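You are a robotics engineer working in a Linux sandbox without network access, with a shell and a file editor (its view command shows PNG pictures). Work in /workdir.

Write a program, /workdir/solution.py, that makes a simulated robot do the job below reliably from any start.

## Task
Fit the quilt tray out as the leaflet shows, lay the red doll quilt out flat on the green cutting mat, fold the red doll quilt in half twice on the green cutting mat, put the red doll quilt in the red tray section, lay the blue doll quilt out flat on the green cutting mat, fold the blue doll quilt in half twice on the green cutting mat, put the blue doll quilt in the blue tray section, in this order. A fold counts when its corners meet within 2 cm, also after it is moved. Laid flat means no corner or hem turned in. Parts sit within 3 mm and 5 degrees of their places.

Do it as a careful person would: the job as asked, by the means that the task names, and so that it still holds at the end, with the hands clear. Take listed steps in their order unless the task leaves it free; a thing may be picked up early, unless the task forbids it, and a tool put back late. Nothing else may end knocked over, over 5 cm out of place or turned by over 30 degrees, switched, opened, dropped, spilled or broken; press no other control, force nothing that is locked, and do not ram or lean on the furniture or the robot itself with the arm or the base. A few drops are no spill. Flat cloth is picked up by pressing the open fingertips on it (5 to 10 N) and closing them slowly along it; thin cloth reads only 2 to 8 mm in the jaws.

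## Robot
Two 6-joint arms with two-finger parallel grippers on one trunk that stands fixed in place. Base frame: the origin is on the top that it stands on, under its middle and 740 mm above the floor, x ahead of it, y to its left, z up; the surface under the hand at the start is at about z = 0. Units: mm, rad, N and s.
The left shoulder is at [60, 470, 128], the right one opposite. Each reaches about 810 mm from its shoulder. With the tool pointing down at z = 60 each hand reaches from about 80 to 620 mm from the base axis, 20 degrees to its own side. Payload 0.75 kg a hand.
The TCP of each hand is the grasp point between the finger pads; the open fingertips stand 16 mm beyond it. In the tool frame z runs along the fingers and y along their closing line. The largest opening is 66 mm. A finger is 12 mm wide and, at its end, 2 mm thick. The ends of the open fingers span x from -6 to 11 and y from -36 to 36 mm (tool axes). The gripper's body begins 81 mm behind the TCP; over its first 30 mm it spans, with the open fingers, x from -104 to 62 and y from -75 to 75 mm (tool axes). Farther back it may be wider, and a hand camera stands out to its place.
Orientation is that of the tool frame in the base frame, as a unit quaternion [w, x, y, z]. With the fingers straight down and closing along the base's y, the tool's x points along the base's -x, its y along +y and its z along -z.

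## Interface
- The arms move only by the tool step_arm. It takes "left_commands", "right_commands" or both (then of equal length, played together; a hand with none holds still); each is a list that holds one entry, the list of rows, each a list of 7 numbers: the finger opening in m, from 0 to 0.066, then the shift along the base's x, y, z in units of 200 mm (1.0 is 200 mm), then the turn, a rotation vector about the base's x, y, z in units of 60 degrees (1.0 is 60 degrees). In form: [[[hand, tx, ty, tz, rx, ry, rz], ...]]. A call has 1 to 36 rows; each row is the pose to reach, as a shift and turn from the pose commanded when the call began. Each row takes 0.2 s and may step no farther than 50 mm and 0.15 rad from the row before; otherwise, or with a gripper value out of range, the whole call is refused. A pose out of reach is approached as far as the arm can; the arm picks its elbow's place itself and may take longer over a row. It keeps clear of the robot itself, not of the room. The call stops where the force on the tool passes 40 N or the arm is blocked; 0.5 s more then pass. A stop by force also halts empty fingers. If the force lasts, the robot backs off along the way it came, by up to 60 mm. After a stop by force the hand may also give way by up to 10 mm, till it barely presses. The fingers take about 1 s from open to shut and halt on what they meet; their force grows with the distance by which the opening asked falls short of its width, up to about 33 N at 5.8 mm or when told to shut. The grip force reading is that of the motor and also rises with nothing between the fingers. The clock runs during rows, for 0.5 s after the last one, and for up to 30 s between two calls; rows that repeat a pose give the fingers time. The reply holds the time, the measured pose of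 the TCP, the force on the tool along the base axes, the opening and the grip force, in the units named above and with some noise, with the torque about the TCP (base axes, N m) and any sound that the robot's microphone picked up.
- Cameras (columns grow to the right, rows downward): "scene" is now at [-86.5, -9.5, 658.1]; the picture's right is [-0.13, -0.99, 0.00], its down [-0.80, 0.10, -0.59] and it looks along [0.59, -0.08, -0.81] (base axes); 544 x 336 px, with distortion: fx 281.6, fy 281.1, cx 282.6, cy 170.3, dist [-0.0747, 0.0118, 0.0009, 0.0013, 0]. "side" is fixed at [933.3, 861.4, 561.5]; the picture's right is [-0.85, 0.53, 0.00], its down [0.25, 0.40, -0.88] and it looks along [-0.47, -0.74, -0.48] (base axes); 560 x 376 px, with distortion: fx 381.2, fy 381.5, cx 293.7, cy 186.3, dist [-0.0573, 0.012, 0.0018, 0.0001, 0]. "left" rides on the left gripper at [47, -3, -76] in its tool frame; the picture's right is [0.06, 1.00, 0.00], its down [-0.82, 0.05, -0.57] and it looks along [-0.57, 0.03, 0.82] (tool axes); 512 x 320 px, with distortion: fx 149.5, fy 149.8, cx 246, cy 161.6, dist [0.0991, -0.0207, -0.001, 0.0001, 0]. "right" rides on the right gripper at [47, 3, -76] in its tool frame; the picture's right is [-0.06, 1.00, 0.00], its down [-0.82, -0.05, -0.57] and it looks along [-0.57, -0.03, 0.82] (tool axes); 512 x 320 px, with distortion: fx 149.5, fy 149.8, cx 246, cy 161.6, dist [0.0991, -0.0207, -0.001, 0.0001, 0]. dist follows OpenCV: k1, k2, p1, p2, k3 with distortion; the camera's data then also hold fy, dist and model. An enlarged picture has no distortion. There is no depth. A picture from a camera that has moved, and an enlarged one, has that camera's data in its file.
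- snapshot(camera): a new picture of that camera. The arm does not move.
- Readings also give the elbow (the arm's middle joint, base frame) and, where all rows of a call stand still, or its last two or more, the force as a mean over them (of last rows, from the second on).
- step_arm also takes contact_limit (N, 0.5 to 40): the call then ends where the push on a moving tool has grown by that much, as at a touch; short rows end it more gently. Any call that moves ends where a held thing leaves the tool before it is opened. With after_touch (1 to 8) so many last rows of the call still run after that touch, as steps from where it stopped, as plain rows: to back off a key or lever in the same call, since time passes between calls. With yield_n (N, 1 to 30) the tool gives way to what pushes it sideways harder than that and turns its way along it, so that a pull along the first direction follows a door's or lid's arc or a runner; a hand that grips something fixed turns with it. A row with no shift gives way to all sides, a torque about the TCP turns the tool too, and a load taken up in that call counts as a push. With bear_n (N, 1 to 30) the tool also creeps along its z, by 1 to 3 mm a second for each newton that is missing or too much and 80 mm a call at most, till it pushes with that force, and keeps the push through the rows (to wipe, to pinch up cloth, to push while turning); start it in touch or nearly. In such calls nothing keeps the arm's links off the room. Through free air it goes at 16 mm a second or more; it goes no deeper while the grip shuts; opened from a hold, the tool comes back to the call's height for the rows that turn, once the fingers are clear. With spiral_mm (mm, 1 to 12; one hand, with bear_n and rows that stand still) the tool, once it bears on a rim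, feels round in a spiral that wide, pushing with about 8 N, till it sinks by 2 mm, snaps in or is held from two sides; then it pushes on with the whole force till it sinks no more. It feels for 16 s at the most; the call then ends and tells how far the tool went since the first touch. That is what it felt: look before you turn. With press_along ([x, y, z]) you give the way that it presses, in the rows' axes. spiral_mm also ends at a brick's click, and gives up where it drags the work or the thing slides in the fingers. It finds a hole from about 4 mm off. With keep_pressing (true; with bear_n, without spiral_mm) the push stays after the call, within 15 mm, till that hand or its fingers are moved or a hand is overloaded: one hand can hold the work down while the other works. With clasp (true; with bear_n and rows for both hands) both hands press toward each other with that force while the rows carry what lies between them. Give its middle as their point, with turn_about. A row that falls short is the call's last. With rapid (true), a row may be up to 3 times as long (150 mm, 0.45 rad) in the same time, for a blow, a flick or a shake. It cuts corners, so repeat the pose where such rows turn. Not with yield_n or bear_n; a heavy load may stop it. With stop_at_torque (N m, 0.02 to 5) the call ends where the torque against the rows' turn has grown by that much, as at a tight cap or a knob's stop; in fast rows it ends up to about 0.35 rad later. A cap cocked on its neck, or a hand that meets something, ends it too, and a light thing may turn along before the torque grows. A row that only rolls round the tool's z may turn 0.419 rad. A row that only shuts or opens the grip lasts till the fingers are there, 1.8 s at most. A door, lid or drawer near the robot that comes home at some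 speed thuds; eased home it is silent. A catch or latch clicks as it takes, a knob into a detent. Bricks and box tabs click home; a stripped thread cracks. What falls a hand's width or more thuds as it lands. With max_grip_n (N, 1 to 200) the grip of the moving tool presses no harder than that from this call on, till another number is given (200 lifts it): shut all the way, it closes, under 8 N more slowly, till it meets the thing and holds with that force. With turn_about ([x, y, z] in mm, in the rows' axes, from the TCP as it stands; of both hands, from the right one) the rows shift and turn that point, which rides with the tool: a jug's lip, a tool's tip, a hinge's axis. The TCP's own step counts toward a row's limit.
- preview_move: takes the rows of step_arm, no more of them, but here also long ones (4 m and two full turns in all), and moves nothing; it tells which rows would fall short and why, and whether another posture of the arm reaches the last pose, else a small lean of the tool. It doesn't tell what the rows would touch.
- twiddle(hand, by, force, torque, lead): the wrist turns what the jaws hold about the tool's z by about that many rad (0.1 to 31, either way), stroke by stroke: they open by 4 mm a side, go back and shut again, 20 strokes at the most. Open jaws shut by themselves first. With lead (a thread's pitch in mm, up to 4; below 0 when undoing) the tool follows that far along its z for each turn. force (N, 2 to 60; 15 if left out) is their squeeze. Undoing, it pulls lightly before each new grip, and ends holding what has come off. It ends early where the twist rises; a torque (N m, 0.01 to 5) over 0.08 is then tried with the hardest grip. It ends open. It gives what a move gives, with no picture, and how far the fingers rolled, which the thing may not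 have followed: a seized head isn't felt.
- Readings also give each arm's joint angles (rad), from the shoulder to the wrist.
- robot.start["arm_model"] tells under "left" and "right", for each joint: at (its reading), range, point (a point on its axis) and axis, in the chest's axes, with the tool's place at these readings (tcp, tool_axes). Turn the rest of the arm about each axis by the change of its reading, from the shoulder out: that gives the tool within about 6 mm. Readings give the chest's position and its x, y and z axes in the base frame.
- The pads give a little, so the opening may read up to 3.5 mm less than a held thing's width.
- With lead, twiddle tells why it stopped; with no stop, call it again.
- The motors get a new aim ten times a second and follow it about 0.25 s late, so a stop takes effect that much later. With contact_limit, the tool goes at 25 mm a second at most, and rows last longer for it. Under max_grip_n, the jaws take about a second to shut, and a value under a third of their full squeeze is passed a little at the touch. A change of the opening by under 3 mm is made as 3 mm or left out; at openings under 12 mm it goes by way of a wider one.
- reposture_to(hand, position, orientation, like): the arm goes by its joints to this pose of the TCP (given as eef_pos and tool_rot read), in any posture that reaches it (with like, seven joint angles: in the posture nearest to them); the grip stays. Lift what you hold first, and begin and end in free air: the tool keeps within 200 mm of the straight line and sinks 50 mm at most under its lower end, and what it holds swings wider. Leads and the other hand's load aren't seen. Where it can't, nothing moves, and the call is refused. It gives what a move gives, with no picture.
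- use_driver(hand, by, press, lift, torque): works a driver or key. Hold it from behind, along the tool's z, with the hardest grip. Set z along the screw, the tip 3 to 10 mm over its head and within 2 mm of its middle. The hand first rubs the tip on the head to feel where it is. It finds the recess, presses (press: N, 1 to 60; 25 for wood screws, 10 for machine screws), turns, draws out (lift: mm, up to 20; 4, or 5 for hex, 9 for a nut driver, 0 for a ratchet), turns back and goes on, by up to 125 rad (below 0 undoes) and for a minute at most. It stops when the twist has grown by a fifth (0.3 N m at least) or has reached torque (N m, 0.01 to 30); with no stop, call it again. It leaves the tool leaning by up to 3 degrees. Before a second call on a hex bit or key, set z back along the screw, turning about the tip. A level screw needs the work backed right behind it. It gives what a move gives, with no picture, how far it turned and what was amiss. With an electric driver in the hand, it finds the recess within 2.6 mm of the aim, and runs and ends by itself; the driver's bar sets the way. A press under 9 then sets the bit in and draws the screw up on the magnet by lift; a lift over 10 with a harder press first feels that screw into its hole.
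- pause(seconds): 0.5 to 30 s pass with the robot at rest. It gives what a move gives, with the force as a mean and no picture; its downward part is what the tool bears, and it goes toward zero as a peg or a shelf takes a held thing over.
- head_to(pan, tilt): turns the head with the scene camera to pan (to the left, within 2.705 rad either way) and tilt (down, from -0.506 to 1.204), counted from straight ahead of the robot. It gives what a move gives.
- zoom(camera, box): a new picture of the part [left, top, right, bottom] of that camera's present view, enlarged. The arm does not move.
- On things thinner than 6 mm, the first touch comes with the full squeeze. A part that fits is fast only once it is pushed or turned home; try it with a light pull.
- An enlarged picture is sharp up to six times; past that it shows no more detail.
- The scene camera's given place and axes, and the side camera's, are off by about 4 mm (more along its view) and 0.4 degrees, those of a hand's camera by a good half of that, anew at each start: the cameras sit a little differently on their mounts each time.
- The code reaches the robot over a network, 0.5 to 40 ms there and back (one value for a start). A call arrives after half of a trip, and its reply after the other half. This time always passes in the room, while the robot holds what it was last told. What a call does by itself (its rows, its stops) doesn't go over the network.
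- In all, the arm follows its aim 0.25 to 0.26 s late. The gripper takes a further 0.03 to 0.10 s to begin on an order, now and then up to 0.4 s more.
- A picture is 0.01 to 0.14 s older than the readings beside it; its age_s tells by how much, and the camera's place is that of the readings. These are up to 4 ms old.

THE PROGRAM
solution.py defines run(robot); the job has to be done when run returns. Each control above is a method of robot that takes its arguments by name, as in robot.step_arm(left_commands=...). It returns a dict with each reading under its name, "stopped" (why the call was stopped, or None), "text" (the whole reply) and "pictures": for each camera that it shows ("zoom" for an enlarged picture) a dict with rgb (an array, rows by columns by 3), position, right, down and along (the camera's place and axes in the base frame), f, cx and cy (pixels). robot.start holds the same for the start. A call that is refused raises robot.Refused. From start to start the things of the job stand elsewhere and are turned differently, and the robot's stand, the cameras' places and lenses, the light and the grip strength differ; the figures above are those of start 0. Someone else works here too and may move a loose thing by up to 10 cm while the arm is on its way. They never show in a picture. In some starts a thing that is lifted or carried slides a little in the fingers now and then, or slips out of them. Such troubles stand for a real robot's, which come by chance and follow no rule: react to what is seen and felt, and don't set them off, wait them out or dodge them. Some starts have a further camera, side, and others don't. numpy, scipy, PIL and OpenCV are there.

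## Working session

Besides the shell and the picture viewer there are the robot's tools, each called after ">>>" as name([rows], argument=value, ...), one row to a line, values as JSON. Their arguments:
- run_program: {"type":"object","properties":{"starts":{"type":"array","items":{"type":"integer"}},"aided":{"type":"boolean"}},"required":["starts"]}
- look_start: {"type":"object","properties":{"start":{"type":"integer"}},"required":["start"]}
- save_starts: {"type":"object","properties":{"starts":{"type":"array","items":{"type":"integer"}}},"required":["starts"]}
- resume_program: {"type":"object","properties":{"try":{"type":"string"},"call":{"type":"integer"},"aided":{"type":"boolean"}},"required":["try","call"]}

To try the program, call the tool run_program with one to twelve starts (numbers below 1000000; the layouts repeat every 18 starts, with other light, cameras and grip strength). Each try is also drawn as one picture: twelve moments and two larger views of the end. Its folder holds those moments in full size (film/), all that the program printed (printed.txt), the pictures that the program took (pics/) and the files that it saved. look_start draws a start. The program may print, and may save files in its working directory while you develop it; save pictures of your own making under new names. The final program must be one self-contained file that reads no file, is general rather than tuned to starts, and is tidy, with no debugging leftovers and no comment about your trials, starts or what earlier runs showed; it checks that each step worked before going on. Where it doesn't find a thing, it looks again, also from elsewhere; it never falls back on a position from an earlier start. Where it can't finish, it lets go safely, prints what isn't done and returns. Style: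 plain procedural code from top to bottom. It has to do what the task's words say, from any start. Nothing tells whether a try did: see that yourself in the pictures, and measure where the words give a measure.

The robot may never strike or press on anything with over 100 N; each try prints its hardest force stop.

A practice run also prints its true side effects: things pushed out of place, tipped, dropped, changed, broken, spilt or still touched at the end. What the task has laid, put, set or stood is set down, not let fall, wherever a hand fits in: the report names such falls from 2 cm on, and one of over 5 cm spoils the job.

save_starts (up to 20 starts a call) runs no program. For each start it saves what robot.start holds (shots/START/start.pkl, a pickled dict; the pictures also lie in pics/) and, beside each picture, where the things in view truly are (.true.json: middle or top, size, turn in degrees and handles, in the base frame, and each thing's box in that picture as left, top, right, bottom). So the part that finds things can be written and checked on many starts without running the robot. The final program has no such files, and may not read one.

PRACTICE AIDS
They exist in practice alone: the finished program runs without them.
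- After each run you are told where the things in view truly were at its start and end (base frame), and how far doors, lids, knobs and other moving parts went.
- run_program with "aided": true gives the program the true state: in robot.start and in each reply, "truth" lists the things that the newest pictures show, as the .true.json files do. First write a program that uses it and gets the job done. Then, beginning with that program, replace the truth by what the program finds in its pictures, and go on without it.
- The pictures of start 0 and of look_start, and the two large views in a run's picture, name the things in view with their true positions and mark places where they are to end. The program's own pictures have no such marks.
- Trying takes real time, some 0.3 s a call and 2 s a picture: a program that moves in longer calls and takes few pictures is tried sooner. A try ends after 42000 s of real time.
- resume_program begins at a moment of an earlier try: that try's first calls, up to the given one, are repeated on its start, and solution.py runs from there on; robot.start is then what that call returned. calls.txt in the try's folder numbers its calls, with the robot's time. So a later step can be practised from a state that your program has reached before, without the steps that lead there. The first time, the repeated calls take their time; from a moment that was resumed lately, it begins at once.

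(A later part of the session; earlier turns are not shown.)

View /workdir/tmp/m.png

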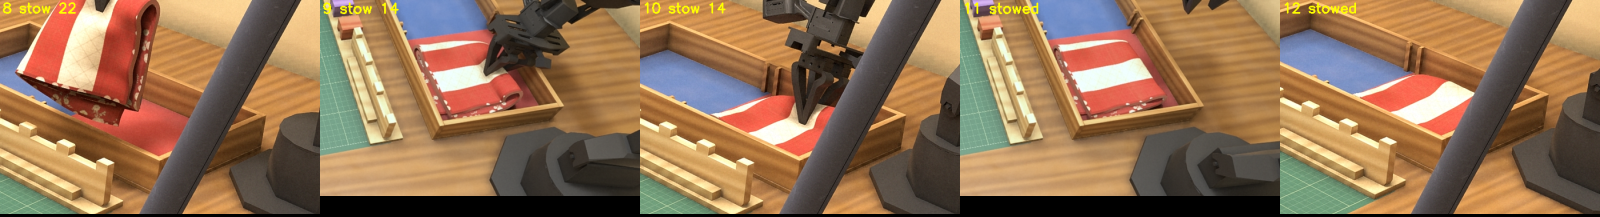

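```bash
cd /workdir; ls; ls src exp; wc -l src/*.py; cat build.sh
```

```text
build.sh
cam.py
cols.py
cols2.py
dims.py
exp
fric.py
fric2.py
fric3.py
kin.py
lag.py
lib.py
maps.py
matfit.py
mk.sh
mkresume.py
mont.py
pics
runs
shots
show.py
shows.py
solution.py
src
start0
tfit.py
tfit2.py
tips.py
tmp
exp:
cl.py
cl2.py
cl3.py
dev.py
devc.py
e1.py
e10.py
e10_.py
e11.py
e11_.py
e12.py
e12_.py
e13.py
e13_.py
e14.py
e14_.py
e15.py
e15_.py
e16.py
e16_.py
e17.py
e17_.py
e18.py
e18_.py
e19.py
e19_.py
e2.py
e20.py
e20_.py
e21.py
e21_.py
e3.py
e4.py
e5.py
e6.py
e7.py
e7_.py
e8.py
e8_.py
e9.py
e9_.py
f1.py
f2.py
f3.py
f4.py
lib0.py
lib1.py
resume_state.py

src:
00_head.py
10_arm.py
20_camera.py
30_shapes.py
40_fit.py
50_see_cloth.py
60_flatten.py
70_fold.py
90_main.py
   78 src/00_head.py
  208 src/10_arm.py
  248 src/20_camera.py
  209 src/30_shapes.py
  287 src/40_fit.py
  128 src/50_see_cloth.py
  252 src/60_flatten.py
   83 src/70_fold.py
    0 src/90_main.py
 1493 total
#!/bin/bash
# build.sh expN  -> dev build ; build.sh expN r -> resume build ; build.sh -> final build
cd /workdir
if [ -z "$1" ]; then cat src/*.py > solution.py; elif [ -z "$2" ]; then cat src/*.py exp/dev.py exp/devc.py exp/$1.py > solution.py; else cat src/*.py exp/dev.py exp/resume_state.py exp/devc.py exp/$1.py > solution.py; fi
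python3 -c "import ast;ast.parse(open('solution.py').read())" && wc -l solution.py
```

```bash
cd /workdir; cat src/00_head.py src/10_arm.py src/20_camera.py
```

```text
"""Fits out the quilt tray, then flattens, folds and stows the two doll quilts.

Lengths are in mm and angles in rad. A hand's pose is the six numbers
(x, y, z of the fingertips, yaw, lean toward x, lean toward y). At yaw 0 the
fingers close along y and the hand's camera looks ahead, along x.
"""
import re

import cv2
import numpy as np
from scipy import ndimage
from scipy.spatial.transform import Rotation

HANDS = ("left", "right")
SIDE = {"left": 1.0, "right": -1.0}
SHOULDER = {hand: np.array([60.0, 470.0 * SIDE[hand], 128.0]) for hand in HANDS}
PARK = {hand: np.array([250.0, 490.0 * SIDE[hand], 200.0, 0, 0, 0]) for hand in HANDS}
UPPER_ARM, FOREARM, WRIST_TO_TIP, TCP_TO_TIP = 306.0, 300.0, 216.0, 16.0
WRIST_REACH, FULL_REACH = 572.0, 590.0
JOINT_PLAY = np.array([3.0, 10.0, 10.0, 3.0, 4.0, 3.0]) / 1000
RUN_UP = np.array([18.0, 45.0, 40.0, 28.0, 28.0, 28.0]) / 1000
FINGERS_DOWN = np.diag([-1.0, 1.0, -1.0])
UP = np.array([0.0, 0.0, 1.0])
WIDE_OPEN, THINNEST = 66.0, 0.8

MAT_HALF, MAT_GRID = 190.0, 60.0
FLOOR, HOLDER_TOP, NOTCH, GROOVE = 6.0, 8.0, 44.0, 12.0
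# Tones against the mat's, and their spread.
COLOURS = {"cedar": ((0.5, 0.78, -0.12), (0.13, 0.3, 0.3)), "lavender": ((0.83, 0, -0.08), (0.2, 0.2, 0.4)),
           "pale": ((0.2, 0.3, 0.25), (0.18, 0.3, 0.25)), "red": ((1.0, 0.95, -0.52), (0.2, 0.25, 0.5)),
           "blue": ((0.53, -0.39, -0.3), (0.15, 0.2, 0.5))}

state = {}


class Unfinished(Exception):
    """A step could not be completed."""


# ---------------------------------------------------------------- geometry

def unit(vector):
    return vector / max(np.linalg.norm(vector), 1e-9)


def heading(angle):
    return np.array([np.cos(angle), np.sin(angle)])


def bearing(vector):
    return np.arctan2(vector[1], vector[0])


def wrap(angle, period=2 * np.pi):
    return (angle + period / 2) % period - period / 2


def spin(rotation_vector):
    return Rotation.from_rotvec(rotation_vector).as_matrix()


def spin_between(before, after):
    return Rotation.from_matrix(after @ before.T).as_rotvec()


def turned(points, angle):
    """Plane points turned about the origin."""
    return np.asarray(points) @ spin(angle * UP)[:2, :2].T


def at_height(points, z):
    points = np.asarray(points, float)[..., :2]
    return np.concatenate([points, np.broadcast_to(z, points.shape[:-1])[..., None]], -1)


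def raised(pose, by):
    return pose + np.array([0, 0, by, 0, 0, 0])


# ---------------------------------------------------------------- arms

def call(name, **arguments):
    reply = getattr(state["robot"], name)(**arguments)
    state["readings"].update(reply)
    return reply


def tool_axes(pose):
    return spin([pose[5], -pose[4], 0]) @ spin(pose[3] * UP) @ FINGERS_DOWN


def outward(hand, point):
    """The bearing of a point as seen from the hand's shoulder."""
    return bearing(point[:2] - SHOULDER[hand][:2])


def pose_of(hand, tip, axes):
    lean = unit(axes[:2, 2]) * np.arccos(np.clip(-axes[2, 2], -1, 1))
    upright = spin([-lean[1], lean[0], 0]) @ axes @ FINGERS_DOWN
    middle = outward(hand, tip)
    return np.r_[tip, middle + wrap(bearing(upright[:, 0]) - middle), lean]


def wrist_distance(hand, pose):
    return np.linalg.norm(pose[:3] - WRIST_TO_TIP * tool_axes(pose)[:, 2] - SHOULDER[hand])


def reaching(hand, point, yaw, least_lean=0.0, level=False, reach=WRIST_REACH):
    """The pose at a point that leans outward no more than the reach needs.

    With level, it leans only so that both fingertips stay equally high.
    """
    away = heading(outward(hand, point))
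    if level:
        away = heading(yaw) * np.sign(heading(yaw) @ away)
    for lean in np.arange(least_lean, 1.45, 0.02):
        pose = np.r_[point, yaw, away * lean]
        if wrist_distance(hand, pose) < reach:
            break
    return pose


def jacobian(hand, tip, axes):
    """How the fingertips shift and turn with each of the six joints."""
    shoulder = SHOULDER[hand]
    wrist = tip - WRIST_TO_TIP * axes[:, 2]
    line = unit(wrist - shoulder)
    length = np.clip(np.linalg.norm(wrist - shoulder), 100, 600)
    across = unit(np.cross(UP, line))
    part = (length ** 2 + UPPER_ARM ** 2 - FOREARM ** 2) / (2 * length)
    elbow = shoulder + line * part + np.cross(line, across) * np.sqrt(UPPER_ARM ** 2 - part ** 2)
    fore = unit(wrist - elbow)
    joints = np.array([UP, across, across, fore, unit(np.cross(fore, axes[:, 2])), axes[:, 2]])
    pivots = np.array([shoulder, shoulder, elbow, wrist, wrist, tip])
    return np.vstack([np.cross(joints, tip - pivots).T, joints.T])


def error_terms(hand, tip, axes):
    """The pose error per unit of each joint, tool and base offset."""
    none, eye = np.zeros((3, 3)), np.eye(3)
    lever = np.cross(eye, tip - SHOULDER[hand]).T
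    return np.hstack([0.03 * jacobian(hand, tip, axes),
                      np.block([[3 * axes, none], [none, 0.005 * axes]]),
                      np.block([[6 * eye, 0.012 * lever], [none, 0.012 * eye]])])


def pose_error(hand, tip, axes):
    return error_terms(hand, tip, axes) @ state["offsets"][hand]


def read_tool(hand):
    """The fingertips' place and the tool's axes as the motors read them."""
    w, x, y, z = state["readings"][hand + "_tool_rot"]
    axes = Rotation.from_quat([x, y, z, w]).as_matrix()
    return np.array(state["readings"][hand + "_eef_pos"]) + TCP_TO_TIP * axes[:, 2], axes


def true_tool(hand):
    tip, axes = read_tool(hand)
    error = pose_error(hand, tip, axes)
    return tip + error[:3], spin(error[3:]) @ axes


def where(hand):
    return pose_of(hand, *true_tool(hand))


def as_read(hand, pose):
    """What the motors will read when the hand truly is at a pose."""
    tip, axes = pose[:3], tool_axes(pose)
    for _ in range(2):
        error = pose_error(hand, tip, axes)
        tip, axes = pose[:3] - error[:3], spin(-error[3:]) @ tool_axes(pose)
    return tip, axes


def gap(hand):
    return state["readings"][hand + "_finger_gap"]


def joint_turns(joints, shift):
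    weight = np.array([1, 1, 1, 200, 200, 200.0])
    return np.linalg.lstsq(joints * weight[:, None], shift * weight, rcond=1e-2)[0]


def rows_along(hand, poses, run_up=None):
    """The step_arm rows through poses, the first of which is the present one.

    A joint that changes direction is sent farther by its play. With run_up
    (a distance per pose), all joints come to the last pose the way they sink.
    """
    slack, sent, before = state["slack"][hand], [], None
    for index, pose in enumerate(poses):
        tip, axes = as_read(hand, pose)
        joints, back = jacobian(hand, tip, axes), 0.0
        if before and run_up:
            slack = np.where(joint_turns(joints, np.r_[-UP, 0, 0, 0]) < -3e-4, -1.0, 1.0)
            back = run_up[index] * RUN_UP
        elif before:
            turns = joint_turns(joints, np.r_[tip - before[0], spin_between(before[1], axes)])
            slack = np.clip(slack + np.clip(turns / 4e-4, -1, 1), -1, 1)
        before = tip, axes
        extra = joints @ ((JOINT_PLAY - back) * slack)
        axes = spin(extra[3:]) @ axes
        sent.append((tip + extra[:3] - TCP_TO_TIP * axes[:, 2], axes))
    state["slack"][hand] = slack
    return [np.r_[state["opening"][hand] / 1000, (tcp - sent[0][0]) / 200,
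                  spin_between(sent[0][1], axes) / (np.pi / 3)].tolist() for tcp, axes in sent[1:]]


def within_reach(hand, pose):
    """A pose, leaned farther outward if the arm is too short for it."""
    for _ in range(80):
        if wrist_distance(hand, pose) < FULL_REACH or np.hypot(*pose[4:]) > 1.55:
            break
        pose = pose + np.r_[0, 0, 0, 0, 0.02 * heading(outward(hand, pose))]
    return pose


def move(ways, step=34.0, rest=0, **options):
    """Moves hands together, each through its pose or poses; tells why it was stopped, if it was."""
    ways = {hand: np.vstack([where(hand), [within_reach(hand, pose) for pose in np.atleast_2d(way)]])
            for hand, way in ways.items()}
    legs = np.array([np.diff(way, axis=0) for way in ways.values()])
    length = np.linalg.norm(legs[..., :3], axis=2) / step
    turn = (abs(legs[..., 3]) + np.linalg.norm(legs[..., 4:], axis=2)) / 0.11
    marks = np.r_[0, np.cumsum(np.maximum(length, turn).max(0) + 1e-6)]
    times = np.linspace(0, marks[-1], max(2, int(np.ceil(marks[-1]))) + 1)
    times = np.r_[times, [marks[-1]] * rest]
    poses = {hand: np.array([np.interp(times, marks, column) for column in way.T]).T
             for hand, way in ways.items()}
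    for first in range(0, len(times) - 1, 36):
        commands = {hand + "_commands": [rows_along(hand, poses[hand][first:first + 37])] for hand in ways}
        stopped = call("step_arm", **commands, **options)["stopped"]
        if stopped and "left the tool" in stopped and all(gap(hand) > THINNEST for hand in ways):
            row = first + int(re.search(r"\d+", stopped).group())
            ahead = {hand: way[min(np.searchsorted(marks, times[row]), len(way) - 1):] for hand, way in ways.items()}
            return move(ahead, step, rest, **options)
        if stopped:
            return stopped
    return None


def miss(hand, goal):
    """How far a hand is from a pose; height and turns count for less."""
    return np.linalg.norm((where(hand) - goal) * [1, 1, 0.3, 40, 40, 40])


def settle(goals, within=0.6, tries=3):
    """Brings hands in free air exactly to poses: they back off upward and creep in."""
    run_up = [0, 0.2, 0.6, 1, 1, 0.7, 0.45, 0.28, 0.16, 0.08, 0.03, 0]
    far = {hand: goal for hand, goal in goals.items() if miss(hand, goal) > 8}
    if far:
        move(far)
    for _ in range(tries):
        commands = {}
        for hand, goal in goals.items():
            poses = [*np.linspace(where(hand), goal, 4), *[goal] * 8]
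            commands[hand + "_commands"] = [rows_along(hand, poses, run_up)]
        call("step_arm", **commands)
        goals = {hand: goal for hand, goal in goals.items() if miss(hand, goal) > within}
        if not goals:
            return


def hold_still(hands, rows=1, **options):
    commands = {hand + "_commands": [[[state["opening"][hand] / 1000] + [0.0] * 6] * rows] for hand in hands}
    return call("step_arm", **commands, **options)["stopped"]


def grip(hands, opening, **options):
    for hand in hands:
        state["opening"][hand] = opening
    return hold_still(hands, **options)


def park(hands=HANDS):
    """Takes hands up and out to the sides, clear of the work and of the scene camera's view."""
    ways = {}
    for hand in hands:
        now = where(hand)
        if np.linalg.norm(now[:3] - PARK[hand][:3]) > 40:
            ways[hand] = [reaching(hand, at_height(now, max(now[2], 130)), now[3], np.hypot(*now[4:])), PARK[hand]]
    if ways:
        move(ways)


# ---------------------------------------------------------------- cameras

def project(camera, points):
    """The pixels at which points are seen."""
    offset = np.asarray(points, float) - camera["position"]
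    depth = np.maximum(offset @ camera["along"], 1.0)
    x, y = offset @ camera["right"] / depth, offset @ camera["down"] / depth
    if "dist" in camera:
        k1, k2, p1, p2 = camera["dist"][:4]
        r = x * x + y * y
        scale = 1 + k1 * np.minimum(r, 3.5) + k2 * np.minimum(r, 3.5) ** 2
        x, y = (x * scale + 2 * p1 * x * y + p2 * (r + 2 * x * x),
                y * scale + 2 * p2 * x * y + p1 * (r + 2 * y * y))
    return np.stack([camera["f"] * x + camera["cx"], camera.get("fy", camera["f"]) * y + camera["cy"]], -1)


def rays(camera, pixels):
    lens = np.array([[camera["f"], 0, camera["cx"]], [0, camera.get("fy", camera["f"]), camera["cy"]], [0, 0, 1]])
    plain = cv2.undistortPointsIter(np.asarray(pixels, float).reshape(-1, 1, 2), lens,
                                    np.array(camera.get("dist", np.zeros(5))), None, None, (3, 30, 1e-6))[:, 0]
    return plain[:, :1] * camera["right"] + plain[:, 1:] * camera["down"] + camera["along"]


def on_plane(origin, directions, z=0.0):
    """Where rays from a point meet a level plane."""
    return (origin + directions * (z - origin[2]) / np.minimum(directions[:, 2:], -1e-3))[:, :2]


def shifted(camera, twist, pivot):
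    """A camera shifted and turned about a pivot."""
    rotation = spin(twist[3:])
    axes = {key: rotation @ camera[key] for key in ("right", "down", "along")}
    return {**camera, **axes, "position": pivot + twist[:3] + rotation @ (camera["position"] - pivot)}


def corrected(name, camera):
    """A camera's data with what is known of its error taken out."""
    camera = {**camera, "mat colour": state["mat colour"].get(name)}
    if name == "scene":
        return shifted(camera, state["scene error"], camera["position"])
    tip, axes = read_tool(name)
    return shifted(camera, pose_error(name, tip, axes), tip)


def present_view(name):
    """The corrected data of a camera as it stands now."""
    camera, tip, axes = state["mounts"][name]
    if name != "scene":
        tip_now, axes_now = read_tool(name)
        camera = shifted(camera, np.r_[tip_now - tip, spin_between(axes, axes_now)], tip)
    return corrected(name, camera)


def snapshot(name):
    camera = call("snapshot", camera=name)["pictures"][name]
    state["mounts"][name] = (camera, *(read_tool(name) if name in HANDS else (None, None)))
    return corrected(name, camera)


def zoom(name, points):
    """An enlarged picture that takes in the points."""
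    view = present_view(name)
    size = np.array(view["rgb"].shape[1::-1])
    pixels = project(view, points)
    low = np.clip(pixels.min(0), 0, size - 40)
    high = np.clip(pixels.max(0), low + 40, size)
    reply = call("zoom", camera=name, box=[int(value) for value in (*low, *high)])
    return corrected(name, reply["pictures"]["zoom"])


def from_above(camera, low, high, z=0.0, scale=1.0):
    """A level patch of the room as a map: rows run along x, columns along y."""
    grid = np.stack(np.meshgrid(np.arange(low[0], high[0], scale), np.arange(low[1], high[1], scale),
                                indexing="ij"), -1)
    pixels = project(camera, at_height(grid, z)).astype(np.float32)
    return cv2.remap(np.ascontiguousarray(camera["rgb"]), pixels[..., 0], pixels[..., 1], cv2.INTER_LINEAR)


def hue_mask(rgb, hues, least_saturation, least_value=50, blur=1.0):
    """The pixels whose hue (in degrees) lies in a range."""
    hsv = cv2.cvtColor(cv2.GaussianBlur(np.ascontiguousarray(rgb), (0, 0), blur), cv2.COLOR_RGB2HSV_FULL)
    inside = (hsv[..., 0] * (360 / 256) - hues[0]) % 360 <= hues[1] - hues[0]
    return inside & (hsv[..., 1] >= least_saturation) & (hsv[..., 2] >= least_value)


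def largest(mask):
    labels, count = ndimage.label(mask)
    if not count:
        return mask
    return labels == 1 + np.argmax(np.bincount(labels.ravel())[1:])


# ---------------------------------------------------------------- calibration on the mat's grid

def green(rgb):
    return hue_mask(rgb, (78, 182), 26, blur=1.5)


def tones(rgb):
    """How magenta, how warm and how bright pixels are, on a log scale."""
    return np.log(rgb + 10.0) @ np.array([[1, 1, 0], [-2, 0, 1], [1, -1, 0]])


def note_mat_colour(name, camera):
    state["mat colour"][name] = np.median(tones(camera["rgb"][largest(green(camera["rgb"]))]), 0)


def grid_marks(camera):
    """Pixels on the mat's bright lines, and the lines' normals there."""
    inside = ndimage.binary_erosion(largest(ndimage.binary_closing(green(camera["rgb"]), iterations=2)), iterations=4)
    light = np.log(camera["rgb"][..., :2].mean(2) + 10.0)
    du, dv, duu, dvv, duv = (ndimage.gaussian_filter(light, 1.3, order=order)
                             for order in ((0, 1), (1, 0), (0, 2), (2, 0), (1, 1)))
    bend = (duu + dvv) / 2 - np.hypot((duu - dvv) / 2, duv)
    angle = 0.5 * np.arctan2(-2 * duv, dvv - duu)
    normal = np.stack([np.cos(angle), np.sin(angle)], -1)
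    to_crest = -(du * normal[..., 0] + dv * normal[..., 1]) / np.minimum(bend, -1e-9)
    crest = inside & (abs(to_crest) < 0.55) & (bend < 0)
    if crest.sum() < 500:
        return np.zeros((0, 2)), np.zeros((0, 2))
    crest &= bend < np.percentile(bend[crest], 18)
    return np.argwhere(crest)[:, ::-1] + to_crest[crest, None] * normal[crest], normal[crest]


def on_mat(points):
    """Plane points in the mat's own axes."""
    return turned(points - state["mat"][:2], -state["mat"][2])


def fit_grid(camera, pivot):
    """The camera's error by the mat's grid, and its covariance; None where the grid doesn't fit."""
    pixels, normals = grid_marks(camera)
    if len(pixels) < 150:
        return None
    directions = rays(camera, pixels)

    def landing(directions, twist):
        origin = pivot + twist[:3] + spin(twist[3:]) @ (camera["position"] - pivot)
        return on_mat(on_plane(origin, directions @ spin(twist[3:]).T))

    still, index = np.zeros(6), np.arange(len(pixels))
    spots = landing(directions, still)
    tangent = landing(rays(camera, pixels + normals[:, ::-1] * [-1, 1]), still) - spots
    axis = (abs(tangent[:, 0]) > abs(tangent[:, 1])).astype(int)
    per_pixel = abs(landing(rays(camera, pixels + normals), still) - spots)[index, axis].clip(0.3)
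    prior = np.diag(np.array([8, 8, 8, 0.06, 0.06, 0.06]) ** -2.0)
    best = (0.25, None)
    for tilt in ((0, 0), (0.05, 0), (-0.05, 0), (0, 0.05), (0, -0.05)):
        twist = np.r_[0, 0, 0, tilt, 0]
        for width in (12, 8, 8, 5, 5, 3, 3, 2, 1, 1, 0.6, 0.6):
            across = landing(directions, twist)[index, axis]
            off = (across - np.clip(np.round(across / MAT_GRID), -3, 3) * MAT_GRID) / per_pixel
            slope = np.stack([(landing(directions, twist + nudge)[index, axis] - across) / per_pixel / 1e-4
                              for nudge in np.eye(6) * 1e-4], 1)
            weight = 0.1 / (width * (1 + (off / width) ** 2)) ** 2
            covariance = np.linalg.inv(slope.T @ (slope * weight[:, None]) + prior)
            twist = twist - covariance @ (slope.T @ (weight * off) + prior @ twist)
            twist[:2] = turned(wrap(turned(twist[:2], -state["mat"][2]), MAT_GRID), state["mat"][2])
        share = np.mean(abs(off) < 0.8) - 5 * np.mean(abs(landing(directions, twist)).max(1) > MAT_HALF + 5)
        if share > best[0] + 0.02:
            best = (share, (twist, covariance))
    return best[1]


def square_around(middle, half, z=0.0):
    return at_height(middle[:2] + half * np.array([[-1, -1], [-1, 1], [1, 1], [1, -1]]), z)


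def find_mat():
    """Finds the mat with the scene camera and corrects that camera by the grid."""
    state["scene error"] = np.zeros(6)
    camera = snapshot("scene")
    seen = largest(ndimage.binary_opening(green(camera["rgb"]), iterations=2))
    if seen.sum() < 2000:
        return False
    points = on_plane(camera["position"], rays(camera, np.argwhere(seen)[:, ::-1]))
    middle, size, angle = cv2.minAreaRect(points.astype(np.float32))
    if not 1.5 * MAT_HALF < min(size) <= max(size) < 2.3 * MAT_HALF:
        return False
    state["mat"] = np.r_[middle, wrap(np.radians(angle), np.pi / 2)]
    camera = zoom("scene", square_around(state["mat"], MAT_HALF + 20))
    pixels, _ = grid_marks(camera)
    if len(pixels) < 150:
        return False
    marks = on_plane(camera["position"], rays(camera, pixels)) - middle
    yaws = state["mat"][2] + np.linspace(-0.08, 0.08, 41)
    phases = np.array([np.exp(2j * np.pi * turned(marks, -yaw) / MAT_GRID).mean(0) for yaw in yaws])
    best = np.argmax(abs(phases).sum(1))
    state["mat"] = np.r_[middle + turned(np.angle(phases[best]) * MAT_GRID / (2 * np.pi), yaws[best]), yaws[best]]
    fit = fit_grid(camera, camera["position"])
    if fit:
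        state["scene error"] = fit[0]
        note_mat_colour("scene", camera)
    return fit is not None


def learn_offsets(hand):
    """Improves the hand's error model by one picture of the grid; tells whether that worked."""
    tip, axes = read_tool(hand)
    camera = snapshot(hand)
    fit = fit_grid(camera, true_tool(hand)[0])
    if fit is None:
        return False
    terms, doubt = error_terms(hand, tip, axes), state["doubt"][hand]
    spread = terms @ doubt @ terms.T + fit[1] + np.diag(np.array([0.4] * 3 + [0.002] * 3) ** 2)
    if fit[0] @ np.linalg.solve(spread, fit[0]) > 80:
        return False
    gain = doubt @ terms.T @ np.linalg.inv(spread)
    state["offsets"][hand] = state["offsets"][hand] + gain @ fit[0]
    state["doubt"][hand] = doubt - gain @ terms @ doubt
    note_mat_colour(hand, camera)
    return True


def calibrate():
    """Ties the scene camera and both hands to the mat."""
    park()
    pan, tilt = state["readings"]["head pan, tilt"]
    for turn in ((0, 0), (0.3, 0), (-0.3, 0), (0, -0.2), (0, 0.2)):
        if any(turn):
            call("head_to", pan=pan + turn[0], tilt=min(tilt + turn[1], 1.2))
        if find_mat():
            break
    else:
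        raise Unfinished("the cutting mat was not found")
    stations = ((-60, 120, 150, -0.5, 0), (-150, 130, 120, 0.4, 0), (-120, 40, 110, -0.3, 0.35),
                (20, 110, 110, -1.5, 0), (40, 90, 120, -0.8, 0.3), (-130, 100, 150, -1.3, 0))
    for hand in HANDS:
        good = 0
        for x, y, z, yaw, lean in stations:
            point = at_height(state["mat"][:2] + [x, y * SIDE[hand]], z)
            move({hand: reaching(hand, point, yaw * SIDE[hand], lean)}, rest=1)
            good += learn_offsets(hand)
        park([hand])
        if good < 2:
            raise Unfinished(f"the {hand} hand's camera could not see the mat's grid")


def begin(robot):
    start = robot.start
    state.clear()
    state.update(robot=robot, readings=dict(start),
                 opening={hand: WIDE_OPEN for hand in HANDS}, slack={hand: np.zeros(6) for hand in HANDS},
                 offsets={hand: np.zeros(18) for hand in HANDS}, doubt={hand: np.eye(18) for hand in HANDS})
    state["mat colour"] = {}
    state["mounts"] = {hand: (start["pictures"][hand], *read_tool(hand)) for hand in HANDS}
```

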